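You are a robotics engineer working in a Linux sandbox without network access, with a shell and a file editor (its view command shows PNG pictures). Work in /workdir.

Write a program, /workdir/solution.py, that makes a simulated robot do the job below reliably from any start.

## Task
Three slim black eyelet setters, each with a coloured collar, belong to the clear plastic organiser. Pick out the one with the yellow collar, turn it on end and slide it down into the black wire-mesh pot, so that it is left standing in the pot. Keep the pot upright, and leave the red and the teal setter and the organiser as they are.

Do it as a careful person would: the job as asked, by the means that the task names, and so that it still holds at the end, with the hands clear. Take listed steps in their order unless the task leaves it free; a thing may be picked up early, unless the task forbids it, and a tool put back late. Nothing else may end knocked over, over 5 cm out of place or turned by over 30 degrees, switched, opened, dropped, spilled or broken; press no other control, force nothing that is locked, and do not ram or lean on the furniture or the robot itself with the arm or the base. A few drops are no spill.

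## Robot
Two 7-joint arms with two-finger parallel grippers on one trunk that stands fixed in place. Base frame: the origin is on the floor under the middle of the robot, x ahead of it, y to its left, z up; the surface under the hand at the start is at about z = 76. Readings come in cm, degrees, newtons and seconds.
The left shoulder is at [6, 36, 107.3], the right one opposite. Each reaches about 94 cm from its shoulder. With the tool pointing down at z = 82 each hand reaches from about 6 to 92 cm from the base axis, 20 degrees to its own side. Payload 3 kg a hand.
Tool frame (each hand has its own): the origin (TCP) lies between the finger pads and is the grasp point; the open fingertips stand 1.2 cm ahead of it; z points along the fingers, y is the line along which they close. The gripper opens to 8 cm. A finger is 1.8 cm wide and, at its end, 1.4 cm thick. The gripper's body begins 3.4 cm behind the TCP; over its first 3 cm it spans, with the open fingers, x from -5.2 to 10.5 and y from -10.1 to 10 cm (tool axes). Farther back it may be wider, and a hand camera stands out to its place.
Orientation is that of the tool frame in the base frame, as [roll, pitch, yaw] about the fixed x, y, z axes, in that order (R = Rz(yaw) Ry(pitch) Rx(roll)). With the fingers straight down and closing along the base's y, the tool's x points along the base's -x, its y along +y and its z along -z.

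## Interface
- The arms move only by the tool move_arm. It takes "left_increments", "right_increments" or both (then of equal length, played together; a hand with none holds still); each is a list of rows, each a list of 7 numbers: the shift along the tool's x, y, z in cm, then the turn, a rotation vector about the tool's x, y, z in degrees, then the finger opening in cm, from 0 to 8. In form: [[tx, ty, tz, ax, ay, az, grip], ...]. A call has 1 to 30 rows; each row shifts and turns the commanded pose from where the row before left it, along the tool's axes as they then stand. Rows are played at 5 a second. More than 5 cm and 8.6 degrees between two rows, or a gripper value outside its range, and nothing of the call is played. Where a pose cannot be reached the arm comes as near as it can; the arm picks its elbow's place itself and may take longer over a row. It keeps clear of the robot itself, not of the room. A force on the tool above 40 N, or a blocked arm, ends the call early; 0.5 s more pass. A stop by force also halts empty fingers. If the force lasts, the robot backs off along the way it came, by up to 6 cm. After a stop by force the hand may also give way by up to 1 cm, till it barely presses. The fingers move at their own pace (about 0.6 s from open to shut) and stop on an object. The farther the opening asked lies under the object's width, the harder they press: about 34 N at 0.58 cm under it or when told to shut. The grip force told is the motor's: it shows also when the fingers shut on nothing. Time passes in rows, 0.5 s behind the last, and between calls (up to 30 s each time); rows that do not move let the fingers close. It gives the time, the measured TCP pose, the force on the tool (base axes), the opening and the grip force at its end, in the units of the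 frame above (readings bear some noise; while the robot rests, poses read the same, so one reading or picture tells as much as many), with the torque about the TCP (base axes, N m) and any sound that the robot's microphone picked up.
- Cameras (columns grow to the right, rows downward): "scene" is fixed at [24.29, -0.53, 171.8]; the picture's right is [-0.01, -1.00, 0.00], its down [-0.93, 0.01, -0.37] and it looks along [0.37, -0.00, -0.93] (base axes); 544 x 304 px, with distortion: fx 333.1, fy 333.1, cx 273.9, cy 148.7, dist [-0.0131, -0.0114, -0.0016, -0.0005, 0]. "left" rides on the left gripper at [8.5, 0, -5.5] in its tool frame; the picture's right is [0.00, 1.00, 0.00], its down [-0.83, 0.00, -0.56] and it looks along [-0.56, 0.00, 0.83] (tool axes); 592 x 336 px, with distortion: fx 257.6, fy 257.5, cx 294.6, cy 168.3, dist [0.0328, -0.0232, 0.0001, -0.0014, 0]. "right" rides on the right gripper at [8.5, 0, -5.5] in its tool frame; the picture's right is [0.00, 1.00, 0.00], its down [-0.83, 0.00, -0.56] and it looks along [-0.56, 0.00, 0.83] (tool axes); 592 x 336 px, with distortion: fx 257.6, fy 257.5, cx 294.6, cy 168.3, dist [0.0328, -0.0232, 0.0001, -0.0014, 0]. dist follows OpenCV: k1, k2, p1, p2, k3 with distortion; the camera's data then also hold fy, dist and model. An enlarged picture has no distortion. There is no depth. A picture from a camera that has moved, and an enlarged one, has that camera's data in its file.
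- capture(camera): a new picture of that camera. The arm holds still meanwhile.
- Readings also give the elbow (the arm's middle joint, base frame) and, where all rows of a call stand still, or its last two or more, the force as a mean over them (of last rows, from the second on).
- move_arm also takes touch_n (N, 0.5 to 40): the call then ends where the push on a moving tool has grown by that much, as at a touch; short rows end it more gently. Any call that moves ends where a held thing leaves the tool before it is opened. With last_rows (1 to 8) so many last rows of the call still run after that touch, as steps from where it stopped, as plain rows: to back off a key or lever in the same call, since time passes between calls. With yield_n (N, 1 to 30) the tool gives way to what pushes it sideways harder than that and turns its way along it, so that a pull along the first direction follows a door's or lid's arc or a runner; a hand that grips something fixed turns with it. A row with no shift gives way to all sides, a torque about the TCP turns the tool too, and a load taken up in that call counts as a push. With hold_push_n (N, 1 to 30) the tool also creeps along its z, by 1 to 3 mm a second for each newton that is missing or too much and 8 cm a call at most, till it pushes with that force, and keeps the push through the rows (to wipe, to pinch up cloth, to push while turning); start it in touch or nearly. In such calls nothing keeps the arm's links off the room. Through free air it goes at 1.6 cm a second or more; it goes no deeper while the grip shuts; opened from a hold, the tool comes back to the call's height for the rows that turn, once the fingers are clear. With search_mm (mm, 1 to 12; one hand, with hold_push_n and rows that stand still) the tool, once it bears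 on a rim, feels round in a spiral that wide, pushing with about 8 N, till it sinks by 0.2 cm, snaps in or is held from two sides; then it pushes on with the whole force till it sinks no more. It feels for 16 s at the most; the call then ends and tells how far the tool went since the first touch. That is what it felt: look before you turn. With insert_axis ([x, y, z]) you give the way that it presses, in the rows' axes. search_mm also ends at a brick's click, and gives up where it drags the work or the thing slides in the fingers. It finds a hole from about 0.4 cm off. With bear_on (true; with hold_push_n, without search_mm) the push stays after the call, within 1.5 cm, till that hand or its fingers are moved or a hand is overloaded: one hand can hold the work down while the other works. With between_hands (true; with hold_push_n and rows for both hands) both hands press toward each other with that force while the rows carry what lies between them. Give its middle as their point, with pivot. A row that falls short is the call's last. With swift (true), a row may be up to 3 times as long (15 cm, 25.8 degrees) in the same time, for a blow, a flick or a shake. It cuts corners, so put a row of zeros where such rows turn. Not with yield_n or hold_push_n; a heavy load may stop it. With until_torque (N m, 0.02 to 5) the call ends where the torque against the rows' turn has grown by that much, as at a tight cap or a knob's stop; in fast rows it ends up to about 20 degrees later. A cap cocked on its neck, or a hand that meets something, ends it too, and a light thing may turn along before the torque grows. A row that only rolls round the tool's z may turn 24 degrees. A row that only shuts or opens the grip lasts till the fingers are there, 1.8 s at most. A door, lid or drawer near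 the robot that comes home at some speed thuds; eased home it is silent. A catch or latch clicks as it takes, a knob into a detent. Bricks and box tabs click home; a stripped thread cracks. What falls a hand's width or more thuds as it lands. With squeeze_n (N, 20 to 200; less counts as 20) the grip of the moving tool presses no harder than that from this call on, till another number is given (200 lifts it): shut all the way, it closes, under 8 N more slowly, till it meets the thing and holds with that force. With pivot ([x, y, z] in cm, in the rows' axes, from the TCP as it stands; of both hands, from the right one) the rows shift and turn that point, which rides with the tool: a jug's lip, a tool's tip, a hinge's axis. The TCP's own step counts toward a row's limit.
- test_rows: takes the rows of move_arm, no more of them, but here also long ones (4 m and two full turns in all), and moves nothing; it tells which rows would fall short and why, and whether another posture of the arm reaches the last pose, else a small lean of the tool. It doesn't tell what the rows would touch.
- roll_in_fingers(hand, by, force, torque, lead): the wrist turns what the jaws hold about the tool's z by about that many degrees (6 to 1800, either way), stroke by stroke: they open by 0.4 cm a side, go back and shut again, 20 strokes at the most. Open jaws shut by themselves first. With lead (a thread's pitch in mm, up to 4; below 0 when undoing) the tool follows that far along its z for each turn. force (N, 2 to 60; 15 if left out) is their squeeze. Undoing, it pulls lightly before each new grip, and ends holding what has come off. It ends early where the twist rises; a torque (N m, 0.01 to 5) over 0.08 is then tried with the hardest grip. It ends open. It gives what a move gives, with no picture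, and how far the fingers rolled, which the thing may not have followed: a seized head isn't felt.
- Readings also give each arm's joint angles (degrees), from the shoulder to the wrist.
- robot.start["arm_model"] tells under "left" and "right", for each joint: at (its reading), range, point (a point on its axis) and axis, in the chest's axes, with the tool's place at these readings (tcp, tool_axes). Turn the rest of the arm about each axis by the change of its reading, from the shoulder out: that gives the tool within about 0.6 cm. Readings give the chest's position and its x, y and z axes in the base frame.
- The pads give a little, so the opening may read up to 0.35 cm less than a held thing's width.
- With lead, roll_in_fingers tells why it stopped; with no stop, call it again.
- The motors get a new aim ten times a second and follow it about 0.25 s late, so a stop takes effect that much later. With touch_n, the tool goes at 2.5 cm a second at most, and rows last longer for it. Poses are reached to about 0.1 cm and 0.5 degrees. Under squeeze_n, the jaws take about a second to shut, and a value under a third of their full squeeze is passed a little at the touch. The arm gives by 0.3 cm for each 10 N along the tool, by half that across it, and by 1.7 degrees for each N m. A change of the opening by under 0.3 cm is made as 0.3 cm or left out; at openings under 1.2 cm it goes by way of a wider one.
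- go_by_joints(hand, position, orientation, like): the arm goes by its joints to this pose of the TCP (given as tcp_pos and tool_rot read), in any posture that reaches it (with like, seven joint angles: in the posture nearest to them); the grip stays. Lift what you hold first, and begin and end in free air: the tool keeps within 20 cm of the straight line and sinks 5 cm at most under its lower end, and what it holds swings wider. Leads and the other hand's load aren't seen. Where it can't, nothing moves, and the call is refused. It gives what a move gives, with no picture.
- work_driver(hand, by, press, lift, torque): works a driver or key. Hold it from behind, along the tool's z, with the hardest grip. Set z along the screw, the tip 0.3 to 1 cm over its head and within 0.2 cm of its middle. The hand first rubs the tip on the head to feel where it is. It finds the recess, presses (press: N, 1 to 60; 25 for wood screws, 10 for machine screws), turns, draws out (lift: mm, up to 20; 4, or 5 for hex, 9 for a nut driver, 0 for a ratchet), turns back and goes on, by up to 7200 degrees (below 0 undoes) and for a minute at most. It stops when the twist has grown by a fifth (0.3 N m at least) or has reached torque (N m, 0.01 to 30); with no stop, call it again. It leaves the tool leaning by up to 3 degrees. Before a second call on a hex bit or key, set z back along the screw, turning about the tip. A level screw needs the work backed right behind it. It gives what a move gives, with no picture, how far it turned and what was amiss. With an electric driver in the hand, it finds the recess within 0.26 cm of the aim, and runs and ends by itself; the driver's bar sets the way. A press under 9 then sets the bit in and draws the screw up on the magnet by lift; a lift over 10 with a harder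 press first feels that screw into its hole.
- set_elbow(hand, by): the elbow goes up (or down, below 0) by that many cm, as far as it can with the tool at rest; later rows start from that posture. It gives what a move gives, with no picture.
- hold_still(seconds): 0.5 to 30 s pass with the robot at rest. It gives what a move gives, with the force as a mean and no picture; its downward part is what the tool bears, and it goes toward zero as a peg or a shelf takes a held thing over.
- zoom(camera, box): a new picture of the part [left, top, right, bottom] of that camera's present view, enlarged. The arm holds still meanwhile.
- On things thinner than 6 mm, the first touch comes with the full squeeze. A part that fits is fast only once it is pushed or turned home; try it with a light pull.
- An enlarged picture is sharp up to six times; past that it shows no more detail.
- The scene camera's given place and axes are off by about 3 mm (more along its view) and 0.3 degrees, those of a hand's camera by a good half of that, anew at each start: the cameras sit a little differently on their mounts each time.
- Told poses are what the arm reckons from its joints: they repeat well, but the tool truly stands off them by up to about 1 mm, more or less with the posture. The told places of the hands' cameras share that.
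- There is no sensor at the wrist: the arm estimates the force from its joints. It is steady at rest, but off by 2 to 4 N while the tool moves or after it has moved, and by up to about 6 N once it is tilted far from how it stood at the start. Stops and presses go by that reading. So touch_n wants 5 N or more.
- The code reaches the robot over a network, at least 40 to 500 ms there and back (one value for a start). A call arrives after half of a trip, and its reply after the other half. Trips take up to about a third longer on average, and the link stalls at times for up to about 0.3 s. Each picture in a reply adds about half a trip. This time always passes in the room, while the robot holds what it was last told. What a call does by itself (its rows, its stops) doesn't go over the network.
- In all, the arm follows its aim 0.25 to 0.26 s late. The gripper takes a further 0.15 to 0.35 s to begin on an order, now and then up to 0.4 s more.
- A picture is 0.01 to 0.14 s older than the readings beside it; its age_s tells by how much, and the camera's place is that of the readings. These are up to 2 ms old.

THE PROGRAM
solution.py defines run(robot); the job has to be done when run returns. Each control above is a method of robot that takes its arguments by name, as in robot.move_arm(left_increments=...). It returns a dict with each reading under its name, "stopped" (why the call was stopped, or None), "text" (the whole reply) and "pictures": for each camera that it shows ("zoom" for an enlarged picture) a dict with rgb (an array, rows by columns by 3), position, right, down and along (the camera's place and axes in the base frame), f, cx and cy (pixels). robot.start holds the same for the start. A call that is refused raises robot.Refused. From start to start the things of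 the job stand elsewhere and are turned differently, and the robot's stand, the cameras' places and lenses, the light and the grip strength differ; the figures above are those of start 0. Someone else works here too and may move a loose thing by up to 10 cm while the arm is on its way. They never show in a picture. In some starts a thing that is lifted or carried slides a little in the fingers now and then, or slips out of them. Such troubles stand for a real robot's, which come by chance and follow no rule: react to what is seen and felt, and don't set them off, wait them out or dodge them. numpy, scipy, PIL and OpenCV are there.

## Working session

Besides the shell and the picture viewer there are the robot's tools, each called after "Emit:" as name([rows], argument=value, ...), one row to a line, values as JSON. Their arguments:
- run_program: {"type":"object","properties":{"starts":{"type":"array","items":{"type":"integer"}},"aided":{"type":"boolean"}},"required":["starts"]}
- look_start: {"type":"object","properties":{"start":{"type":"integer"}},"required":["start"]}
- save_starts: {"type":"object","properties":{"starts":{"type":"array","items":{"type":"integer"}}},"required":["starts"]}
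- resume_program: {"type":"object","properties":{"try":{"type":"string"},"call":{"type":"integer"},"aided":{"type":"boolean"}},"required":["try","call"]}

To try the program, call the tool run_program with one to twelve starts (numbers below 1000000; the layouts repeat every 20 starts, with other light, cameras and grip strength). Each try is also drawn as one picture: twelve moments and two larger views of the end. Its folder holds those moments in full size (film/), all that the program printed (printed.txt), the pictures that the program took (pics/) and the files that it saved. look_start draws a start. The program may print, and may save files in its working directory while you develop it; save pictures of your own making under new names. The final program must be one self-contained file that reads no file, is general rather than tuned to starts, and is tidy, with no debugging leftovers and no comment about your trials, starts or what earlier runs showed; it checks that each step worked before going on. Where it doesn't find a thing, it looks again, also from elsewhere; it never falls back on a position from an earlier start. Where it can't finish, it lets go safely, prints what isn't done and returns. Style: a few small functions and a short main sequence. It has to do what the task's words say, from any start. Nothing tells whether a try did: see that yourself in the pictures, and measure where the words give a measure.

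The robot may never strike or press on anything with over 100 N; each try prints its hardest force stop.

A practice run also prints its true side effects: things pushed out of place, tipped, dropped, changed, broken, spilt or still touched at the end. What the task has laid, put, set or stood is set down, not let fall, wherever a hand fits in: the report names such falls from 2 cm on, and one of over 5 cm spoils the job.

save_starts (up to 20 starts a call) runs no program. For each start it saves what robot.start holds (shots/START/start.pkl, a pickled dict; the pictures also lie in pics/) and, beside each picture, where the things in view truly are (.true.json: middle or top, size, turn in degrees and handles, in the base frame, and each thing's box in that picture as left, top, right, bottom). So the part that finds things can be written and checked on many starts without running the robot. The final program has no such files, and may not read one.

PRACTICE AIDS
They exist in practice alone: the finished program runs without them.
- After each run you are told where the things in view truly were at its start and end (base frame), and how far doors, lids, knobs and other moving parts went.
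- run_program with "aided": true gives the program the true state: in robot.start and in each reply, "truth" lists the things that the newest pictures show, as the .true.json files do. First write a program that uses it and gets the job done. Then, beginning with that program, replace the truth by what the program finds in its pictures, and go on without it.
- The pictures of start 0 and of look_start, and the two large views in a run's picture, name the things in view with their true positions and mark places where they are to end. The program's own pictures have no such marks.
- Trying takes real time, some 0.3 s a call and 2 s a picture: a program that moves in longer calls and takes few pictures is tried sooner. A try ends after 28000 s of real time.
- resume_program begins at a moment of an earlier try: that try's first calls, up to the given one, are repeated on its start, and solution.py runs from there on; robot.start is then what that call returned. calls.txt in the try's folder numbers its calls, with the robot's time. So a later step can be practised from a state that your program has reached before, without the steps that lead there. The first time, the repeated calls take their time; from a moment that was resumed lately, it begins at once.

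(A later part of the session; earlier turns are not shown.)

```bash
cd /workdir && sed -n 330,720p solution.py; awk 'length>120{print FILENAME": "FNR": "length}' solution.py; python -m pyflakes solution.py 2>&1 | head
```

```text
    def park(self):
        aside = Pose(np.array([40, 40 * self.side, CLEAR_Z + 6]), DOWN)
        if self.off(aside) > 1:
            self.rise()
            self.travel(aside)

    def set_fingers(self, *openings):
        """Move the fingers through these openings in turn."""
        self.opening = openings[-1]
        self.play([[0] * 6 + [float(opening)] for opening in (*openings, self.opening)])

    def look(self):
        return View(self.robot.capture(camera=self.name)["pictures"][self.name])


def in_order(hands, y=0):
    """The loaded hand first, or else the one on this side of the table."""
    return sorted(hands, key=lambda hand: (not hand.holds(), -hand.side * (y + 5)))


def holding_pose(tip, ahead, across, hold):
    """The tool pose for a setter that is held so, has its tip here and points ahead,
    with the fingers closing along across."""
    distance, depth, angle, aside = hold
    across = unit(across)
    frame = Rotation.from_matrix(np.column_stack([np.cross(across, ahead), across, ahead]))
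    return Pose(tip - frame.apply([-depth, aside, distance]), frame * Rotation.from_rotvec(-angle * Y))


def grasp_pose(setter, grasp):
    """The tool pose and the hold for one of the GRASPS that stops so far short of the setter's axis."""
    distance, lean, roll, flip, depth = grasp
    axis = setter.axis
    hold = np.array([distance, depth * flip, flip * (np.pi / 2 - 0.2 * np.arcsin(axis[2])) - lean, 0])
    across = Rotation.from_rotvec(roll * axis).apply(flip * np.cross(Z, axis))
    return holding_pose(point_on(setter, 0), -axis, across, hold), hold


def unlike(grasp):
    """How much each of the GRASPS differs from this one."""
    return np.abs(GRASPS - grasp[:4]) @ GRASP_WEIGHTS


class Table:
    """What is known of the table: the pot and how far the hands have slid it, the setter as it lay
    in the organiser's lid and as it was last seen, and the grasps on it there with their drawbacks."""

    def __init__(self):
        self.pot = self.in_lid = self.setter = self.grasps = self.costs = self.misses = None
        self.pot_shift, self.whereabouts = np.zeros(3), np.array(SEARCH_PLACES[0])

    def note_setter(self, setter):
        if self.setter is None or np.linalg.norm(setter.collar - self.setter.collar) > 3:
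            self.misses = np.zeros(len(GRASPS))
        self.in_lid, self.setter, self.whereabouts = self.in_lid or setter, setter, setter.collar
        depths = np.array([self.safe_depth(grasp) for grasp in GRASPS])
        self.grasps = np.column_stack([GRASPS, np.clip(depths, 0.7, 1.2)])
        self.costs = unlike(GRASPS[0]) + 8 * np.maximum(depths - 1.15, 0) + self.misses

    def organiser_top(self, points):
        """The height of the organiser, or of its sloping lid, under these points; 0 beside it."""
        tip, uphill = point_on(self.in_lid, 0), unit(self.in_lid.axis * (X + Y))
        behind, left = (points - tip) @ uphill, (points - tip) @ np.cross(Z, uphill)
        top = TABLE_Z + ORGANISER_HEIGHT + LID_SLOPE * np.maximum(behind - 2, 0)
        return np.where((behind > -ORGANISER_DEPTH) & (np.abs(left - 3.8) < ORGANISER_WIDTH / 2), top, 0)

    def safe_depth(self, grasp):
        """How far short a grasp must stop to keep off the lid, which is only propped up."""
        tips = grasp_pose(self.setter, (*grasp, 0))[0].shifted(FINGERTIPS).position
        top = self.organiser_top(tips)
        return np.max((top > TABLE_Z + ORGANISER_HEIGHT) * (0.8 * (top - tips[:, 2]) + 0.5))

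    def clear_grasps(self, foot):
        """Which grasps keep the gripper off the table, the organiser and a pot at this place."""
        points = np.array([grasp_pose(self.setter, grasp)[0].shifted(SWEPT).position for grasp in self.grasps])
        over_pot = np.linalg.norm((points - foot)[..., :2], axis=-1) < POT_RADIUS + 0.6
        ground = np.maximum(TABLE_Z + POT_HEIGHT * over_pot, self.organiser_top(points))
        return np.all(points[..., 2] > ground + 0.3, axis=1)

    def roomiest_pot_place(self):
        """The pot's place, or one on the bare table away from the setter that suits the fingers better."""
        foot = self.pot.foot
        away = min(((foot - point_on(self.setter, d)) * (X + Y) for d in range(13)), key=np.linalg.norm)
        places = [place for place in foot + ring(11, 12) if (place - foot) @ away >= 0 and abs(place[1]) < 39
                  and 21 < (point_on(self.in_lid, 0) - place)[0] < 40]
        return max([foot] + places, key=lambda place: self.clear_grasps(place) @ np.exp(-self.costs))

    def open_place(self, height):
        """A point over the bare front of the table, well away from the organiser and the pot."""
        y = self.pot.foot[1]
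        y = max(y + 24, 4) if y < 3 else min(y - 24, -14)
        return np.array([np.clip(self.in_lid.collar[0] - 33, 42, 50), y, TABLE_Z + height])


# ---------------------------------------------------------------- the steps

def look_at(hands, target, distance, stances):
    """Views of a point.  Each stance is an offset to the hand's own side, a tilt forward, and a
    swing to that side round the lid's slope; swung views cancel the error of the camera's mount."""
    hand, other = in_order(hands, target[1])
    other.park()
    hand.rise()
    hand.opening = 0 if hand.holds() else 8
    views = []
    for offset, tilt, swing in stances:
        swung = Rotation.from_rotvec(-swing * hand.side * unit(X + LID_SLOPE * Z))
        aimed = Pose(target + offset * hand.side * Y, swung * Rotation.from_rotvec(-tilt * Y) * DOWN)
        hand.move(aimed.shifted(-CAMERA - distance * SIGHT).raised(CARRY_Z))
        views.append(hand.look())
    return views


def survey(hands, place):
    return look_at(hands, np.array([max(place[0], 42), place[1], TABLE_Z]), 43, ((8, 0, 0), (-8, 0, 0)))


def locate_pot(hands, pot):
    """Search the table for the pot, beginning where it last stood, if that is known."""
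    for place in ([pot.foot[:2]] if pot else []) + sorted(SEARCH_PLACES):
        pot = max((find_pot(view, view.position + 17 * X, 26) for view in survey(hands, place)),
                  key=lambda fit: fit.score)
        if pot.score > POT_SURE:
            return pot
    raise Trouble("no upright pot was found")


def sightings(hands, start):
    """Search the table outward from a place, look closely at each likely spot and yield what
    looks like the setter."""
    tried = []
    for place in sorted(SEARCH_PLACES, key=lambda place: np.linalg.norm(start[:2] - place)):
        views = survey(hands, place)
        for _ in range(2):
            guess = find_setter(views, tried)
            if guess is None or guess.score < SETTER_GLIMPSED:
                break
            tried.append(guess.collar)
            target = np.minimum(point_on(guess, 4), [85, np.inf, np.inf])
            tilt = np.clip((target[0] - 63) / 55, 0, 0.4)
            close = look_at(hands, target, 26, ((0, tilt, -0.1), (0, tilt, 0.7), (0, tilt - 0.35, 0.4)))
            setter = find_setter(close)
            if setter and setter.score > SETTER_LIKELY and np.linalg.norm(setter.collar - target) < 12:
                yield setter


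def locate_setter(hands, start):
    """The first sure sighting, or else the best one."""
    likely = []
    for setter in sightings(hands, start):
        if setter.score > SETTER_SURE:
            return setter
        likely.append(setter)
    if not likely:
        raise Trouble("the yellow setter was not found")
    return max(likely, key=lambda setter: setter.score)


def approach(setter, grasp):
    """The poses high above a grasp, just short of it, and at it."""
    pose, _ = grasp_pose(setter, grasp)
    return pose.shifted(-8 * Z).raised(CARRY_Z), pose.shifted(-8 * Z), pose


def best_grasp(hands, table):
    """The most promising grasp that has room and a hand that reaches it, or two Nones."""
    order = np.argsort(table.costs)
    for grasp in table.grasps[order][table.clear_grasps(table.pot.foot)[order]]:
        poses = approach(table.setter, grasp)
        pair = in_order(hands, poses[-1].position[1])
        for hand, other in (pair, pair[::-1]):
            other.park()
            if hand.reaches(*poses):
                return hand, grasp
    return None, None


def try_grasp(hand, setter, grasp):
    """Look once more from just above, centre the fingers and take the setter.  False if that fails."""
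    above, near, pose = approach(setter, grasp)
    hand.opening = 2.4
    hand.travel(above, near)
    view = hand.look()
    seen = refine_setter([view], setter)
    if np.max(part_scores(view, seen.collar[None], seen.axis[None], 0.2)) < SETTER_LIKELY:
        raise Trouble("the setter is no longer where it was")
    centred, hand.hold = grasp_pose(seen, grasp)
    pose = pose.shifted(pose.rotation.inv().apply(centred.position - pose.position) * Y)
    hand.move(pose.shifted(-4 * Z), step=1, touch_n=6)
    hand.move(pose, step=0.25, touch_n=5)
    if hand.off(pose) < 1.3:
        hand.set_fingers(1.9, 1.4, 0)
    if hand.holds():
        hand.rise(pose.position[2] + 5)
    else:
        hand.set_fingers(2.4)
        hand.move(near, step=2)
        hand.rise(CARRY_Z)
    return hand.holds()


def slide_pot(hands, table, shift):
    """Pinch the pot's rim, on a side that is free, and slide the pot along the table."""
    pot = find_pot(look_at(hands, table.pot.foot, 32, [(0, -0.3, 0)])[0], table.pot.foot, 13)
    hand, _ = in_order(hands, table.pot.foot[1])
    for side in (Y, -Y):
        rim = Pose(pot.foot + POT_RADIUS * side + POT_HEIGHT * Z, DOWN)
        hand.opening = 2.6
        hand.travel(rim.raised(CARRY_Z))
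        if hand.move(rim, step=0.5, touch_n=6):
            hand.set_fingers(1.8, 0)
        pinched = hand.holds(0.15, 0.6)
        if pinched:
            hand.move(Pose(rim.position + shift + 0.15 * Z, DOWN), step=0.6, turn=0.1)
            table.pot_shift += (hand.pose().position - rim.position) * (X + Y)
        hand.set_fingers(2.6)
        hand.rise()
        if pinched:
            return


def pick_up(hands, table):
    """Try the plainest grasp that has room; after a miss, look again and try one unlike it."""
    for _ in range(4):
        table.note_setter(locate_setter(hands, table.whereabouts))
        hand, grasp = best_grasp(hands, table)
        if hand is None:
            break
        likeness = np.exp(-unlike(grasp) / 0.3)
        table.misses += 0.1 * likeness
        if try_grasp(hand, table.setter, grasp):
            return
        table.misses += 1.9 * likeness
    shift = table.roomiest_pot_place() - table.pot.foot
    if shift.any():
        slide_pot(hands, table, shift)
    raise Trouble("the fingers could not get at the setter")


def carry(hand, table, goal):
    """Take the setter to a pose over the bare table.  It crosses the organiser low and crosswise,
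    so that it cannot fall down into one of the long compartments."""
    here, table.whereabouts = hand.pose(), goal.position
    if table.organiser_top(here.position):
        yaw = hand.unwound(here)[5]
        turn = np.clip(hand.unwound(goal)[5] - yaw, -np.pi / 2, np.pi / 2) * (abs(np.cos(yaw)) > 0.7)
        crosswise = here.rotation * Rotation.from_rotvec(-turn * Z)
        hand.move(Pose(here.position - 2 * X, crosswise).raised(TABLE_Z + 13),
                  Pose(goal.position, crosswise).raised(CARRY_Z), turn=0.42, swift=True)
    hand.rise(CARRY_Z)
    hand.travel(goal)


def lay_down(hand, table):
    """Put the setter on the bare table, as flat as the hold allows."""
    angle = hand.hold[2]
    ahead = unit(hand.side * Y * (1 if angle > -0.6 else -1) - max(0, 0.9 - abs(angle)) * Z)
    tip = table.open_place(0) + 6 * ahead * Y
    above, near, below = (holding_pose(tip + up * Z, ahead, hand.side * X, hand.hold) for up in (18, 3, -1))
    carry(hand, table, above)
    hand.travel(near)
    hand.move(below, step=0.25, touch_n=5)
    hand.set_fingers(3)
    hand.move(hand.pose().shifted(-4 * Z), step=2)
    hand.rise()


def hand_over(giver, taker, table):
    """Pass the setter on, so that it points out of the taker's fingers."""
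    ahead = unit(giver.side * Y - Z)
    tip = table.open_place(20) + 6 * ahead
    carry(giver, table, holding_pose(tip, ahead, np.cross(ahead, Z), giver.hold))
    pose = holding_pose(tip, ahead, np.cross(X, ahead), END_HOLD)
    taker.opening, views = 4.4, []
    for offset in ([4, -6.4 * giver.side, -4], [8, -2 * giver.side, -6]):
        taker.travel(pose.shifted(offset))
        views.append(taker.look())
    setter, giver.hold = fit_held(views, giver.pose(), giver.hold)
    pose = holding_pose(point_on(setter, 0), -setter.axis, np.cross(setter.axis, X), END_HOLD)
    if giver.holds() and taker.move(pose.shifted(-4 * Z)) and taker.move(pose, step=0.5, touch_n=6):
        taker.set_fingers(0)
    if taker.holds():
        taker.hold = END_HOLD
        giver.set_fingers(4)
        giver.travel(giver.pose().shifted(-14 * Z))
        giver.park()
    else:
        taker.set_fingers(4.4)
        taker.move(pose.shifted(-8 * Z))
        taker.park()


def standing_pose(hand, foot, height):
    """The tool pose that has the setter's tip this high over the pot's floor, and the setter
    leaning a little, so that it settles against the far rim."""
    return holding_pose(foot + 0.5 * X + (POT_FLOOR + height) * Z, -unit(Z + 0.1 * X), Y, hand.hold)


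def stand_in_pot(hand, pot):
    hand.travel(Pose(hand.pose().position + 2 * Z, DOWN))
    for _ in range(4):
        hand.travel(standing_pose(hand, pot.foot, POT_HEIGHT + 3))
        view = hand.look()
        _, hand.hold = fit_held([view], hand.pose(), END_HOLD)
        pot = find_pot(view, pot.foot, 13)
        if pot.score < POT_LIKELY:
            raise Trouble("the pot is no longer where it was")
        if hand.off(standing_pose(hand, pot.foot, POT_HEIGHT + 3)) < 0.9:
            break
    else:
        raise Trouble("the setter could not be brought over the pot")
    free = hand.move(standing_pose(hand, pot.foot, 2), step=0.5, touch_n=6)
    around = find_pot(hand.look(), pot.foot, 13)
    if not free or np.linalg.norm(around.foot - pot.foot) > 1.2:
        raise Trouble("the setter did not go into the pot")
    if hand.move(standing_pose(hand, pot.foot, -2), step=0.2, touch_n=5):
        raise Trouble("the pot's floor was not felt")
    hand.set_fingers(2.6)
    hand.rise()


def stands_in(hands, pot):
    """Whether the pot is seen upright, with the yellow collar down on its floor."""
    views = look_at(hands, pot.foot, 32, [(offset, -0.3, 0) for offset in (-4, 0, 4)])
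    pot = find_pot(views[1], pot.foot, 13)
    inside = [spot for spot in yellow_spots(views, 8)
              if np.linalg.norm((spot - pot.foot)[:2]) < POT_RADIUS and spot[2] < TABLE_Z + 5]
    return pot.score > POT_LIKELY and any(sum(v.sample(v.yellow, s[None]) > 0.2 for v in views) > 1 for s in inside)


def move_setter(hands, table):
    """Take the job on from wherever it stands.  A setter that is held awkwardly, or by the
    wrong hand, is laid down to be picked up afresh."""
    if not any(hand.holds() for hand in hands):
        pick_up(hands, table)
    hand, other = in_order(hands)
    if hand.hold[0] < 6 and hand.hold[2] > 1.2 and other.side * table.pot.foot[1] > -12:
        hand_over(hand, other, table)
    hand, _ = in_order(hands)
    if not hand.holds():
        raise Slip("the setter slipped out of the fingers")
    if abs(hand.hold[2]) < 0.6:
        stand_in_pot(hand, table.pot)
    else:
        lay_down(hand, table)


def withdraw(hands, table):
    """Leave both hands empty, open and clear of the table."""
    for hand in in_order(hands):
        with suppress(Trouble, hand.robot.Refused):
            if hand.holds():
                lay_down(hand, table)
            hand.park()


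def finished(hands, table):
    """Look at how things stand and take the next step; True if nothing was left to do."""
    table.pot = locate_pot(hands, table.pot)
    if any(hand.holds() for hand in hands) or not stands_in(hands, table.pot):
        move_setter(hands, table)
    elif np.linalg.norm(table.pot_shift) > 2:
        slide_pot(hands, table, -table.pot_shift)
    else:
        return True
    return False


def run(robot):
    reading = dict(robot.start)
    hands = Hand(robot, "left", reading), Hand(robot, "right", reading)
    table, done, setbacks = Table(), False, 0
    for _ in range(MOST_ROUNDS):
        try:
            done = finished(hands, table)
        except (Trouble, robot.Refused) as trouble:
            print("Looking afresh:", trouble)
            setbacks += not isinstance(trouble, Slip)
        if done or setbacks > MOST_SETBACKS:
            break
    withdraw(hands, table)
    print("Done." if done else "Not done: the yellow setter was not seen standing in the pot, in the pot's own place.")
python3.13: No module named pyflakes
```

Emit:
run_program(starts=[100,101,102,103,104,105,106,107,108,109,110,111])

```text
start 100: the program ran to its end; ended at 111 s after 65 calls; force stops 0; side effects: none; picture: runs/027_start100/film.png
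truly, at the start (base frame, cm): yellow eyelet setter middle [81.5, 6.2, 84.0], turned -90.0 degrees; tool pot middle [51.1, -4.7, 80.9], turned -84.0 degrees; setting mat middle [68.0, -23.5, 76.1], turned -89.0 degrees; eyelet dish middle [70.0, -43.0, 77.2], turned -90.0 degrees; blue leather blank middle [83.5, -30.8, 76.1], turned -59.0 degrees; gem jar lid middle [62.9, 15.3, 78.2], turned -90.0 degrees; eyelet pot lid middle [64.9, -1.1, 78.8], turned -90.0 degrees; red leather blank middle [84.9, -23.4, 76.1], turned -98.0 degrees; purple gem jar middle [64.2, 15.3, 78.2], turned -90.0 degrees; tan leather blank middle [83.5, -17.5, 76.1], turned -77.0 degrees; torn envelope middle [64.7, 21.0, 78.2], turned -90.0 degrees; topaz gem jar middle [66.2, 15.3, 78.2], turned -90.0 degrees; eyelet pot middle [64.7, -1.1, 77.5], turned -90.0 degrees; sorting dish middle [83.5, -43.0, 77.2], turned -90.0 degrees; pewter flower snap box middle [70.5, -1.2, 77.3], turned -90.0 degrees; letter charm middle [63.3, 11.6, 76.3], turned -90.0 degrees
truly, at the end (base frame, cm): yellow eyelet setter middle [52.9, -4.6, 81.0], turned 180.0 degrees; tool pot middle [51.1, -4.7, 80.9], turned -84.0 degrees; torn envelope middle [64.7, 21.0, 78.2], turned -90.0 degrees; eyelet dish middle [70.0, -43.0, 77.2], turned -90.0 degrees; brad box middle [64.9, 21.2, 76.7], turned -90.0 degrees; press lever middle [75.1, 59.0, 90.2], turned to -48.0 degrees (shut -48.0, open 1.0); yellow setter grip middle [53.9, -4.5, 85.4], slid to -0.0 (shut 0.0, open 4.0); gem jar lid middle [62.9, 15.3, 78.2], turned -90.0 degrees; setting mat middle [68.0, -23.5, 76.1], turned -89.0 degrees; purple gem jar middle [64.2, 15.3, 78.2], turned -90.0 degrees
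truly, parts that move: press lever turns from -48 (shut) to 1 (open) degrees: -48 at the start, -48 to -48 on the way, -48 at the end; yellow setter grip slides from 0 (shut) to 40 (open) mm: -0 at the start, -0 to -0 on the way, -0 at the end; organiser lid turns from 0 (shut) to 144 (open) degrees: 144.1 at the start, 144.1 to 144.2 on the way, 144.2 at the end; teal setter grip slides from 0 (shut) to 40 (open) mm: -0 at the start, -0 to -0 on the way, -0 at the end; red setter grip slides from 0 (shut) to 40 (open) mm: -0 at the start, -0 to -0 on the way, -0 at the end
Done.

start 101: the program ran to its end; ended at 95 s after 62 calls; force stops 0; side effects: none; picture: runs/027_start101/film.png
truly, at the start (base frame, cm): yellow eyelet setter middle [86.5, 1.2, 84.0], turned -90.0 degrees; tool pot middle [54.0, -27.4, 80.9], turned -34.0 degrees; torn envelope middle [69.7, 16.0, 78.2], turned -90.0 degrees; green button middle [69.9, 18.2, 77.4], turned -70.0 degrees; maroon button middle [71.0, 18.2, 77.4], turned -70.0 degrees; gem jar lid middle [67.9, 10.3, 78.2], turned -90.0 degrees; black button middle [72.1, 18.2, 77.3], turned -70.0 degrees; red eyelet setter middle [87.4, 15.9, 84.2], turned -90.0 degrees; purple gem jar middle [69.2, 10.3, 78.2], turned -90.0 degrees; topaz gem jar middle [71.2, 10.3, 78.2], turned -90.0 degrees; teal setter grip middle [85.5, 11.5, 83.3], slid to -0.0 (shut 0.0, open 4.0); brad box middle [69.9, 16.2, 76.7], turned -90.0 degrees; red setter grip middle [91.0, 15.9, 86.8], slid to -0.0 (shut 0.0, open 4.0); teal eyelet setter middle [89.3, 12.4, 85.8], turned 99.0 degrees; amber gem jar middle [73.2, 10.3, 78.2], turned -90.0 degrees; seed bead bag middle [78.4, 16.2, 78.8], turned -90.0 degrees
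truly, at the end (base frame, cm): yellow eyelet setter middle [55.8, -27.4, 81.0], turned -180.0 degrees; tool pot middle [54.0, -27.4, 80.9], turned -34.0 degrees; yellow setter grip middle [56.8, -27.4, 85.4], slid to -0.0 (shut 0.0, open 4.0)
truly, parts that move: teal setter grip slides from 0 (shut) to 40 (open) mm: -0 at the start, -0 to -0 on the way, -0 at the end; red setter grip slides from 0 (shut) to 40 (open) mm: -0 at the start, -0 to -0 on the way, -0 at the end; yellow setter grip slides from 0 (shut) to 40 (open) mm: -0 at the start, -0 to 0.3 on the way, -0 at the end; organiser lid turns from 0 (shut) to 144 (open) degrees: 144.1 at the start, 144.1 to 144.4 on the way, 144.4 at the end
Done.

start 102: the program ran to its end; ended at 100 s after 64 calls; force stops 0; side effects: none; picture: runs/027_start102/film.png
truly, at the start (base frame, cm): yellow eyelet setter middle [81.5, 6.2, 84.0], turned -90.0 degrees; tool pot middle [42.5, -3.0, 80.9], turned 17.0 degrees; gem jar lid middle [62.9, 15.3, 78.2], turned -90.0 degrees; torn envelope middle [64.7, 21.0, 78.2], turned -90.0 degrees; purple gem jar middle [64.2, 15.3, 78.2], turned -90.0 degrees; maroon button middle [66.0, 23.1, 77.4], turned -70.0 degrees; brad box middle [65.0, 21.2, 76.7], turned -90.0 degrees; topaz gem jar middle [66.2, 15.3, 78.2], turned -90.0 degrees; letter charm middle [63.3, 11.6, 76.3], turned -90.0 degrees; amber gem jar middle [68.2, 15.3, 78.2], turned -90.0 degrees; setting mat middle [68.0, -23.5, 76.1], turned -89.0 degrees; mauve gem jar middle [70.2, 15.3, 78.2], turned -90.0 degrees; ribbon slide middle [65.7, 9.8, 76.3], turned -90.0 degrees; seed bead bag middle [73.4, 21.2, 78.8], turned -90.0 degrees; rose gem jar middle [72.2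, 15.3, 78.2], turned -90.0 degrees; bead organiser middle [70.1, 10.0, 78.7], turned -90.0 degrees
truly, at the end (base frame, cm): yellow eyelet setter middle [44.2, -2.9, 81.0], turned -180.0 degrees; tool pot middle [42.5, -3.0, 80.9], turned 17.0 degrees; black eyelet middle [68.4, -43.4, 77.0], turned -90.0 degrees; torn envelope middle [64.7, 21.0, 78.2], turned -90.0 degrees; eyelet dish middle [70.0, -43.0, 77.2], turned -90.0 degrees; brad box middle [64.9, 21.2, 76.7], turned -90.0 degrees; yellow setter grip middle [45.3, -2.8, 85.3], slid to -0.0 (shut 0.0, open 4.0); gem jar lid middle [62.9, 15.3, 78.2], turned -90.0 degrees; setting mat middle [68.0, -23.5, 76.1], turned -89.0 degrees; purple gem jar middle [64.2, 15.3, 78.2], turned -90.0 degrees
truly, parts that move: press lever turns from -48 (shut) to 1 (open) degrees: -48 at the start, -48 to -48 on the way, -48 at the end; teal setter grip slides from 0 (shut) to 40 (open) mm: -0 at the start, -0 to -0 on the way, -0 at the end; yellow setter grip slides from 0 (shut) to 40 (open) mm: -0 at the start, -0 to 0.2 on the way, -0 at the end; organiser lid turns from 0 (shut) to 144 (open) degrees: 144.1 at the start, 144.1 to 144.2 on the way, 144.2 at the end; red setter grip slides from 0 (shut) to 40 (open) mm: -0 at the start, -0 to -0 on the way, -0 at the end
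Done.

start 103: the program ran to its end; ended at 84 s after 60 calls; force stops 0; side effects: none; picture: runs/027_start103/film.png
truly, at the start (base frame, cm): yellow eyelet setter middle [81.5, 6.2, 84.0], turned -90.0 degrees; tool pot middle [46.5, -18.4, 80.9], turned 77.0 degrees; setting mat middle [68.0, -23.5, 76.1], turned -89.0 degrees; eyelet dish middle [70.0, -43.0, 77.2], turned -90.0 degrees; gem jar lid middle [62.9, 15.3, 78.2], turned -90.0 degrees; torn envelope middle [64.7, 21.0, 78.2], turned -90.0 degrees; purple gem jar middle [64.2, 15.3, 78.2], turned -90.0 degrees; blue leather blank middle [83.5, -30.8, 76.1], turned -59.0 degrees; topaz gem jar middle [66.2, 15.3, 78.2], turned -90.0 degrees; maroon button middle [66.0, 23.1, 77.4], turned -70.0 degrees; brad box middle [65.0, 21.2, 76.7], turned -90.0 degrees; sorting dish middle [83.5, -43.0, 77.2], turned -90.0 degrees; amber gem jar middle [68.2, 15.3, 78.2], turned -90.0 degrees; letter charm middle [63.3, 11.6, 76.3], turned -90.0 degrees; mauve gem jar middle [70.2, 15.3, 78.2], turned -90.0 degrees; red leather blank middle [84.9, -23.4, 76.1], turned -98.0 degrees
truly, at the end (base frame, cm): yellow eyelet setter middle [46.4, -19.4, 80.8], turned -129.0 degrees; tool pot middle [46.4, -18.5, 80.9], turned 77.0 degrees; yellow setter grip middle [45.6, -20.8, 85.0], slid to -0.0 (shut 0.0, open 4.0); torn envelope middle [64.7, 21.0, 78.2], turned -90.0 degrees; eyelet dish middle [70.0, -43.0, 77.2], turned -90.0 degrees; brad box middle [64.9, 21.2, 76.7], turned -90.0 degrees; press lever middle [75.1, 59.0, 90.2], turned to -48.0 degrees (shut -48.0, open 1.0); gem jar lid middle [62.9, 15.3, 78.2], turned -90.0 degrees; setting mat middle [68.0, -23.5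, 76.1], turned -89.0 degrees; purple gem jar middle [64.2, 15.3, 78.2], turned -90.0 degrees
truly, parts that move: press lever turns from -48 (shut) to 1 (open) degrees: -48 at the start, -48 to -48 on the way, -48 at the end; yellow setter grip slides from 0 (shut) to 40 (open) mm: -0 at the start, -0 to 0.2 on the way, -0 at the end; organiser lid turns from 0 (shut) to 144 (open) degrees: 144.1 at the start, 144.1 to 144.2 on the way, 144.2 at the end; teal setter grip slides from 0 (shut) to 40 (open) mm: -0 at the start, -0 to -0 on the way, -0 at the end; red setter grip slides from 0 (shut) to 40 (open) mm: -0 at the start, -0 to -0 on the way, -0 at the end
Looking afresh: the setter slipped out of the fingers
Done.

start 104: the program ran to its end; ended at 103 s after 63 calls; force stops 0; side effects: none; picture: runs/027_start104/film.png
truly, at the start (base frame, cm): yellow eyelet setter middle [76.5, 1.2, 84.0], turned -90.0 degrees; tool pot middle [42.3, -23.0, 80.9], turned 80.0 degrees; teal setter grip middle [75.5, 11.5, 83.3], slid to -0.0 (shut 0.0, open 4.0); purple gem jar middle [59.2, 10.3, 78.2], turned -90.0 degrees; gem jar lid middle [57.9, 10.3, 78.2], turned -90.0 degrees; topaz gem jar middle [61.2, 10.3, 78.2], turned -90.0 degrees; teal eyelet setter middle [79.3, 12.3, 85.8], turned 99.0 degrees; amber gem jar middle [63.2, 10.3, 78.2], turned -90.0 degrees; red eyelet setter middle [77.4, 15.8, 84.2], turned -90.0 degrees; torn envelope middle [59.7, 16.0, 78.2], turned -90.0 degrees; mauve gem jar middle [65.2, 10.3, 78.2], turned -90.0 degrees; red setter grip middle [81.0, 15.9, 86.8], slid to -0.0 (shut 0.0, open 4.0); rose gem jar middle [67.2, 10.3, 78.2], turned -90.0 degrees; maroon button middle [61.0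, 18.1, 77.4], turned -70.0 degrees; green button middle [59.9, 18.2, 77.4], turned -70.0 degrees; grey button middle [59.1, 18.3, 77.3], turned -70.0 degrees
truly, at the end (base frame, cm): yellow eyelet setter middle [43.8, -22.9, 80.9], turned -180.0 degrees; tool pot middle [42.4, -23.0, 80.9], turned 80.0 degrees; yellow setter grip middle [45.0, -23.0, 85.2], slid to -0.0 (shut 0.0, open 4.0); press lever middle [70.1, 54.0, 90.2], turned to -48.0 degrees (shut -48.0, open 1.0); eyelet dish middle [65.0, -48.0, 77.2], turned -90.0 degrees; setting mat middle [63.0, -28.5, 76.1], turned -89.0 degrees; torn envelope middle [59.7, 16.0, 78.2], turned -90.0 degrees; brad box middle [59.9, 16.2, 76.7], turned -90.0 degrees; embossing press middle [67.7, 54.0, 79.2], turned -90.0 degrees; gem jar lid middle [57.9, 10.3, 78.2], turned -90.0 degrees
truly, parts that move: teal setter grip slides from 0 (shut) to 40 (open) mm: -0 at the start, -0 to -0 on the way, -0 at the end; red setter grip slides from 0 (shut) to 40 (open) mm: -0 at the start, -0 to -0 on the way, -0 at the end; press lever turns from -48 (shut) to 1 (open) degrees: -48 at the start, -48 to -48 on the way, -48 at the end; yellow setter grip slides from 0 (shut) to 40 (open) mm: -0 at the start, -0 to 0.2 on the way, -0 at the end; organiser lid turns from 0 (shut) to 144 (open) degrees: 144.1 at the start, 144.1 to 144.4 on the way, 144.4 at the end
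Done.

start 105: the program ran to its end; ended at 109 s after 63 calls; force stops 0; side effects: none; picture: runs/027_start105/film.png
truly, at the start (base frame, cm): yellow eyelet setter middle [81.5, 11.2, 84.0], turned -90.0 degrees; tool pot middle [52.8, -1.1, 80.9], turned 13.0 degrees; torn envelope middle [64.7, 26.0, 78.2], turned -90.0 degrees; gem jar lid middle [62.9, 20.3, 78.2], turned -90.0 degrees; green button middle [64.9, 28.2, 77.4], turned -70.0 degrees; maroon button middle [66.0, 28.1, 77.4], turned -70.0 degrees; purple gem jar middle [64.2, 20.3, 78.2], turned -90.0 degrees; topaz gem jar middle [66.2, 20.3, 78.2], turned -90.0 degrees; brad box middle [65.0, 26.2, 76.7], turned -90.0 degrees; amber gem jar middle [68.2, 20.3, 78.2], turned -90.0 degrees; red eyelet setter middle [82.4, 25.8, 84.2], turned -90.0 degrees; teal setter grip middle [80.5, 21.5, 83.3], slid to -0.0 (shut 0.0, open 4.0); red setter grip middle [86.0, 25.9, 86.8], slid to -0.0 (shut 0.0, open 4.0); teal eyelet setter middle [84.3, 22.3, 85.8], turned 99.0 degrees; mauve gem jar middle [70.2, 20.3, 78.2], turned -90.0 degrees; seed bead bag middle [73.4, 26.2, 78.8], turned -90.0 degrees
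truly, at the end (base frame, cm): yellow eyelet setter middle [54.8, -1.1, 81.0], turned 177.0 degrees; tool pot middle [52.8, -1.1, 80.9], turned 13.0 degrees; torn envelope middle [64.7, 26.0, 78.2], turned -90.0 degrees; maroon button middle [66.0, 28.1, 77.4], turned -70.0 degrees; black eyelet middle [68.4, -38.4, 77.0], turned -90.0 degrees; brad box middle [64.9, 26.2, 76.7], turned -90.0 degrees; gem jar lid middle [62.9, 20.3, 78.2], turned -90.0 degrees; eyelet dish middle [70.0, -38.0, 77.2], turned -90.0 degrees; purple gem jar middle [64.2, 20.3, 78.2], turned -90.0 degrees; nickel eyelet middle [70.3, -36.8, 77.0], turned -90.0 degrees; brass eyelet middle [70.7, -39.5, 77.0], turned -90.0 degrees; copper eyelet middle [71.7, -37.8, 77.0], turned -90.0 degrees; topaz gem jar middle [66.2, 20.3, 78.2], turned -90.0 degrees; bead scale tare button middle [61.4, -66.5, 77.9], slid to -0.0 (shut 0.0, open 0.2); letter charm middle [63.3, 16.6, 76.3], turned -90.0 degrees; amber gem jar middle [68.2, 20.3, 78.2], turned -90.0 degrees
truly, parts that move: teal setter grip slides from 0 (shut) to 40 (open) mm: -0 at the start, -0 to -0 on the way, -0 at the end; red setter grip slides from 0 (shut) to 40 (open) mm: -0 at the start, -0 to -0 on the way, -0 at the end; yellow setter grip slides from 0 (shut) to 40 (open) mm: -0 at the start, -0 to 0.1 on the way, -0 at the end; organiser lid turns from 0 (shut) to 144 (open) degrees: 144.1 at the start, 144.1 to 144.2 on the way, 144.2 at the end; bead scale tare button slides from 0 (shut) to 2 (open) mm: -0 at the start, -0 to -0 on the way, -0 at the end
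Done.

start 106: the program ran to its end; ended at 108 s after 63 calls; force stops 0; side effects: none; picture: runs/027_start106/film.png
truly, at the start (base frame, cm): yellow eyelet setter middle [76.5, 6.2, 84.0], turned -90.0 degrees; tool pot middle [49.9, -3.5, 80.9], turned 158.0 degrees; torn envelope middle [59.7, 21.0, 78.2], turned -90.0 degrees; gem jar lid middle [57.9, 15.3, 78.2], turned -90.0 degrees; purple gem jar middle [59.2, 15.3, 78.2], turned -90.0 degrees; green button middle [59.9, 23.2, 77.4], turned -70.0 degrees; topaz gem jar middle [61.2, 15.3, 78.2], turned -90.0 degrees; maroon button middle [61.0, 23.1, 77.4], turned -70.0 degrees; black button middle [62.1, 23.1, 77.3], turned -70.0 degrees; amber gem jar middle [63.2, 15.3, 78.2], turned -90.0 degrees; brad box middle [60.0, 21.2, 76.7], turned -90.0 degrees; mauve gem jar middle [65.2, 15.3, 78.2], turned -90.0 degrees; teal setter grip middle [75.5, 16.5, 83.3], slid to -0.0 (shut 0.0, open 4.0); red eyelet setter middle [77.4, 20.8, 84.2], turned -90.0 degrees; letter charm middle [58.3, 11.6, 76.3], turned -90.0 degrees; rose gem jar middle [67.2, 15.3, 78.2], turned -90.0 degrees
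truly, at the end (base frame, cm): yellow eyelet setter middle [51.9, -3.3, 81.0], turned 180.0 degrees; tool pot middle [49.9, -3.5, 80.9], turned 158.0 degrees; eyelet dish middle [65.0, -43.0, 77.2], turned -90.0 degrees; nickel eyelet middle [65.3, -41.8, 77.0], turned -90.0 degrees; green button middle [59.9, 23.2, 77.4], turned -70.0 degrees; press lever middle [70.1, 59.0, 90.2], turned to -48.0 degrees (shut -48.0, open 1.0); torn envelope middle [59.7, 21.0, 78.2], turned -90.0 degrees; maroon button middle [61.0, 23.1, 77.4], turned -70.0 degrees; brad box middle [59.9, 21.2, 76.7], turned -90.0 degrees; setting mat middle [63.0, -23.5, 76.1], turned -89.0 degrees; gem jar lid middle [57.9, 15.3, 78.2], turned -90.0 degrees; purple gem jar middle [59.2, 15.3, 78.2], turned -90.0 degrees; topaz gem jar middle [61.2, 15.3, 78.2], turned -90.0 degrees; yellow setter grip middle [52.8, -3.2, 85.4], slid to -0.0 (shut 0.0, open 4.0); amber gem jar middle [63.2, 15.3, 78.2], turned -90.0 degrees; seed bead bag middle [68.4, 21.2, 78.8], turned -90.0 degrees
truly, parts that move: teal setter grip slides from 0 (shut) to 40 (open) mm: -0 at the start, -0 to -0 on the way, -0 at the end; press lever turns from -48 (shut) to 1 (open) degrees: -48 at the start, -48 to -48 on the way, -48 at the end; yellow setter grip slides from 0 (shut) to 40 (open) mm: -0 at the start, -0 to -0 on the way, -0 at the end; organiser lid turns from 0 (shut) to 144 (open) degrees: 144.1 at the start, 144.1 to 144.2 on the way, 144.2 at the end; red setter grip slides from 0 (shut) to 40 (open) mm: -0 at the start, -0 to -0 on the way, -0 at the end
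Done.

start 107: the program ran to its end; ended at 98 s after 63 calls; force stops 0; side effects: none; picture: runs/027_start107/film.png
truly, at the start (base frame, cm): yellow eyelet setter middle [81.5, 1.2, 84.0], turned -90.0 degrees; tool pot middle [49.5, -12.0, 80.9], turned 61.0 degrees; setting mat middle [68.0, -28.5, 76.1], turned -89.0 degrees; eyelet dish middle [70.0, -48.0, 77.2], turned -90.0 degrees; torn envelope middle [64.7, 16.0, 78.2], turned -90.0 degrees; green button middle [64.9, 18.2, 77.4], turned -70.0 degrees; maroon button middle [66.0, 18.1, 77.4], turned -70.0 degrees; eyelet pot lid middle [64.9, -6.1, 78.8], turned -90.0 degrees; gem jar lid middle [62.9, 10.3, 78.2], turned -90.0 degrees; purple gem jar middle [64.2, 10.3, 78.2], turned -90.0 degrees; red eyelet setter middle [82.4, 15.8, 84.2], turned -90.0 degrees; brad box middle [64.9, 16.2, 76.7], turned -90.0 degrees; topaz gem jar middle [66.2, 10.3, 78.2], turned -90.0 degrees; red setter grip middle [86.0, 15.9, 86.8], slid to -0.0 (shut 0.0, open 4.0); teal setter grip middle [80.5, 11.5, 83.3], slid to -0.0 (shut 0.0, open 4.0); teal eyelet setter middle [84.3, 12.3, 85.8], turned 99.0 degrees
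truly, at the end (base frame, cm): yellow eyelet setter middle [51.4, -12.0, 81.0], turned 180.0 degrees; tool pot middle [49.5, -12.0, 80.9], turned 61.0 degrees; yellow setter grip middle [52.4, -11.9, 85.4], slid to -0.0 (shut 0.0, open 4.0); press lever middle [75.1, 54.0, 90.2], turned to -48.0 degrees (shut -48.0, open 1.0); setting mat middle [68.0, -28.5, 76.1], turned -89.0 degrees; eyelet dish middle [70.0, -48.0, 77.2], turned -90.0 degrees; torn envelope middle [64.7, 16.0, 78.2], turned -90.0 degrees
truly, parts that move: red setter grip slides from 0 (shut) to 40 (open) mm: -0 at the start, -0 to -0 on the way, -0 at the end; teal setter grip slides from 0 (shut) to 40 (open) mm: -0 at the start, -0 to -0 on the way, -0 at the end; press lever turns from -48 (shut) to 1 (open) degrees: -48 at the start, -48 to -48 on the way, -48 at the end; yellow setter grip slides from 0 (shut) to 40 (open) mm: -0 at the start, -0 to 0.2 on the way, -0 at the end; organiser lid turns from 0 (shut) to 144 (open) degrees: 144.1 at the start, 144.1 to 144.2 on the way, 144.2 at the end
Done.

start 108: the program ran to its end; ended at 111 s after 63 calls; force stops 0; side effects: none; picture: runs/027_start108/film.png
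truly, at the start (base frame, cm): yellow eyelet setter middle [81.5, 1.2, 84.0], turned -90.0 degrees; tool pot middle [43.1, -13.8, 80.9], turned 76.0 degrees; torn envelope middle [64.7, 16.0, 78.2], turned -90.0 degrees; green button middle [64.9, 18.2, 77.4], turned -70.0 degrees; maroon button middle [66.0, 18.2, 77.4], turned -70.0 degrees; gem jar lid middle [62.9, 10.3, 78.2], turned -90.0 degrees; black button middle [67.1, 18.2, 77.3], turned -70.0 degrees; brad box middle [64.9, 16.2, 76.7], turned -90.0 degrees; purple gem jar middle [64.2, 10.3, 78.2], turned -90.0 degrees; topaz gem jar middle [66.2, 10.3, 78.2], turned -90.0 degrees; setting mat middle [68.0, -28.5, 76.1], turned -88.0 degrees; amber gem jar middle [68.2, 10.3, 78.2], turned -90.0 degrees; mauve gem jar middle [70.2, 10.3, 78.2], turned -90.0 degrees; seed bead bag middle [73.4, 16.2, 78.8], turned -90.0 degrees; red eyelet setter middle [82.4, 15.9, 84.2], turned -90.0 degrees; leaf charm packet middle [72.5, 16.1, 76.8], turned -90.0 degrees
truly, at the end (base frame, cm): yellow eyelet setter middle [44.9, -13.8, 81.0], turned 179.0 degrees; tool pot middle [43.1, -13.8, 80.9], turned 76.0 degrees; yellow setter grip middle [45.9, -13.8, 85.4], slid to -0.0 (shut 0.0, open 4.0); eyelet dish middle [70.0, -48.0, 77.2], turned -90.0 degrees; setting mat middle [68.0, -28.5, 76.1], turned -88.0 degrees; torn envelope middle [64.7, 16.0, 78.2], turned -90.0 degrees
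truly, parts that move: press lever turns from -48 (shut) to 1 (open) degrees: -48 at the start, -48 to -48 on the way, -48 at the end; yellow setter grip slides from 0 (shut) to 40 (open) mm: -0 at the start, -0 to 0.2 on the way, -0 at the end; organiser lid turns from 0 (shut) to 144 (open) degrees: 144.1 at the start, 144.1 to 144.2 on the way, 144.2 at the end; teal setter grip slides from 0 (shut) to 40 (open) mm: -0 at the start, -0 to -0 on the way, -0 at the end; red setter grip slides from 0 (shut) to 40 (open) mm: -0 at the start, -0 to -0 on the way, -0 at the end
Done.

start 109: the program ran to its end; ended at 151 s after 95 calls; force stops 0; side effects: none; picture: runs/027_start109/film.png
truly, at the start (base frame, cm): yellow eyelet setter middle [81.5, 6.2, 84.0], turned -90.0 degrees; tool pot middle [43.4, -13.8, 80.9], turned 162.0 degrees; torn envelope middle [64.7, 21.0, 78.2], turned -90.0 degrees; gem jar lid middle [62.9, 15.3, 78.2], turned -90.0 degrees; purple gem jar middle [64.2, 15.3, 78.2], turned -90.0 degrees; green button middle [64.9, 23.2, 77.4], turned -70.0 degrees; maroon button middle [66.0, 23.2, 77.4], turned -70.0 degrees; topaz gem jar middle [66.2, 15.3, 78.2], turned -90.0 degrees; brad box middle [64.9, 21.2, 76.7], turned -90.0 degrees; amber gem jar middle [68.2, 15.3, 78.2], turned -90.0 degrees; mauve gem jar middle [70.2, 15.3, 78.2], turned -90.0 degrees; letter charm middle [63.3, 11.6, 76.3], turned -90.0 degrees; seed bead bag middle [73.4, 21.2, 78.8], turned -90.0 degrees; teal setter grip middle [80.5, 16.5, 83.3], slid to -0.0 (shut 0.0, open 4.0); red eyelet setter middle [82.4, 20.9, 84.2], turned -90.0 degrees; rose gem jar middle [72.2, 15.3, 78.2], turned -90.0 degrees
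truly, at the end (base frame, cm): yellow eyelet setter middle [45.4, -13.7, 81.0], turned 178.0 degrees; tool pot middle [43.4, -13.8, 80.9], turned 162.0 degrees; yellow setter grip middle [46.3, -13.8, 85.4], slid to -0.0 (shut 0.0, open 4.0); torn envelope middle [64.7, 21.0, 78.2], turned -90.0 degrees; eyelet dish middle [70.0, -43.0, 77.2], turned -90.0 degrees; brad box middle [64.9, 21.2, 76.7], turned -90.0 degrees; press lever middle [75.1, 59.0, 90.2], turned to -48.0 degrees (shut -48.0, open 1.0); gem jar lid middle [62.9, 15.3, 78.2], turned -90.0 degrees; setting mat middle [68.0, -23.5, 76.1], turned -88.0 degrees; purple gem jar middle [64.2, 15.3, 78.2], turned -90.0 degrees
truly, parts that move: teal setter grip slides from 0 (shut) to 40 (open) mm: -0 at the start, -0 to -0 on the way, -0 at the end; press lever turns from -48 (shut) to 1 (open) degrees: -48 at the start, -48 to -48 on the way, -48 at the end; yellow setter grip slides from 0 (shut) to 40 (open) mm: -0 at the start, -0 to 0.3 on the way, -0 at the end; organiser lid turns from 0 (shut) to 144 (open) degrees: 144.1 at the start, 144.1 to 144.4 on the way, 144.4 at the end; red setter grip slides from 0 (shut) to 40 (open) mm: -0 at the start, -0 to -0 on the way, -0 at the end
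Looking afresh: the setter slipped out of the fingers
Done.

start 110: the program ran to its end; ended at 231 s after 138 calls; force stops 0; side effects: none; picture: runs/027_start110/film.png
truly, at the start (base frame, cm): yellow eyelet setter middle [86.5, 6.2, 84.0], turned -90.0 degrees; tool pot middle [57.7, -12.5, 80.9], turned 96.0 degrees; gem jar lid middle [67.9, 15.3, 78.2], turned -90.0 degrees; torn envelope middle [69.7, 21.0, 78.2], turned -90.0 degrees; purple gem jar middle [69.2, 15.3, 78.2], turned -90.0 degrees; green button middle [69.9, 23.2, 77.4], turned -70.0 degrees; maroon button middle [71.0, 23.1, 77.4], turned -70.0 degrees; topaz gem jar middle [71.2, 15.3, 78.2], turned -90.0 degrees; brad box middle [70.0, 21.2, 76.7], turned -90.0 degrees; amber gem jar middle [73.2, 15.3, 78.2], turned -90.0 degrees; letter charm middle [68.3, 11.6, 76.3], turned -90.0 degrees; mauve gem jar middle [75.2, 15.3, 78.2], turned -90.0 degrees; setting mat middle [73.0, -23.5, 76.1], turned -89.0 degrees; ribbon slide middle [70.7, 9.8, 76.3], turned -90.0 degrees; rose gem jar middle [77.2, 15.3, 78.2], turned -90.0 degrees; seed bead bag middle [78.4, 21.2, 78.8], turned -90.0 degrees
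truly, at the end (base frame, cm): yellow eyelet setter middle [59.4, -12.6, 81.0], turned 119.0 degrees; tool pot middle [57.7, -12.5, 80.9], turned 96.0 degrees; yellow setter grip middle [60.5, -12.7, 85.4], slid to -0.0 (shut 0.0, open 4.0); torn envelope middle [69.7, 21.0, 78.2], turned -90.0 degrees
truly, parts that move: yellow setter grip slides from 0 (shut) to 40 (open) mm: -0 at the start, -0 to 0.2 on the way, -0 at the end; organiser lid turns from 0 (shut) to 144 (open) degrees: 144.1 at the start, 144.1 to 144.9 on the way, 144.9 at the end; teal setter grip slides from 0 (shut) to 40 (open) mm: -0 at the start, -0 to -0 on the way, -0 at the end; red setter grip slides from 0 (shut) to 40 (open) mm: -0 at the start, -0 to -0 on the way, -0 at the end
Looking afresh: the setter slipped out of the fingers
Looking afresh: the setter slipped out of the fingers
Done.

start 111: the program ran to its end; ended at 102 s after 63 calls; force stops 0; side effects: none; picture: runs/027_start111/film.png
truly, at the start (base frame, cm): yellow eyelet setter middle [76.5, 1.2, 84.0], turned -90.0 degrees; tool pot middle [48.7, -14.6, 80.9], turned -18.0 degrees; red setter grip middle [81.0, 15.9, 86.8], slid to -0.0 (shut 0.0, open 4.0); red eyelet setter middle [77.4, 15.9, 84.2], turned -90.0 degrees; teal eyelet setter middle [79.3, 12.4, 85.8], turned 99.0 degrees; teal setter grip middle [75.5, 11.5, 83.3], slid to -0.0 (shut 0.0, open 4.0); setting mat middle [63.0, -28.5, 76.1], turned -88.0 degrees; maroon button middle [61.0, 18.2, 77.4], turned -70.0 degrees; torn envelope middle [59.7, 16.0, 78.2], turned -90.0 degrees; brass button middle [58.6, 17.5, 77.4], turned -70.0 degrees; eyelet dish middle [65.0, -48.0, 77.2], turned -90.0 degrees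; seed bead bag middle [68.4, 16.2, 78.8], turned -90.0 degrees; press lever middle [70.1, 54.0, 90.2], turned to -48.0 degrees (shut -48.0, open 1.0); brad box middle [59.9, 16.2, 76.7], turned -90.0 degrees; leaf charm packet middle [67.5, 16.1, 76.8], turned -90.0 degrees; topaz gem jar middle [61.2, 10.3, 78.2], turned -90.0 degrees
truly, at the end (base frame, cm): yellow eyelet setter middle [50.5, -14.6, 81.0], turned 177.0 degrees; tool pot middle [48.7, -14.6, 80.9], turned -18.0 degrees; yellow setter grip middle [51.5, -14.6, 85.4], slid to -0.0 (shut 0.0, open 4.0); eyelet dish middle [65.0, -48.0, 77.2], turned -90.0 degrees; setting mat middle [63.0, -28.5, 76.1], turned -88.0 degrees; torn envelope middle [59.7, 16.0, 78.2], turned -90.0 degrees; brad box middle [59.9, 16.2, 76.7], turned -90.0 degrees; gem jar lid middle [57.9, 10.3, 78.2], turned -90.0 degrees
truly, parts that move: red setter grip slides from 0 (shut) to 40 (open) mm: -0 at the start, -0 to -0 on the way, -0 at the end; teal setter grip slides from 0 (shut) to 40 (open) mm: -0 at the start, -0 to -0 on the way, -0 at the end; press lever turns from -48 (shut) to 1 (open) degrees: -48 at the start, -48 to -48 on the way, -48 at the end; yellow setter grip slides from 0 (shut) to 40 (open) mm: -0 at the start, -0 to 0.2 on the way, -0 at the end; organiser lid turns from 0 (shut) to 144 (open) degrees: 144.1 at the start, 144.1 to 144.2 on the way, 144.2 at the end
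Done.
```

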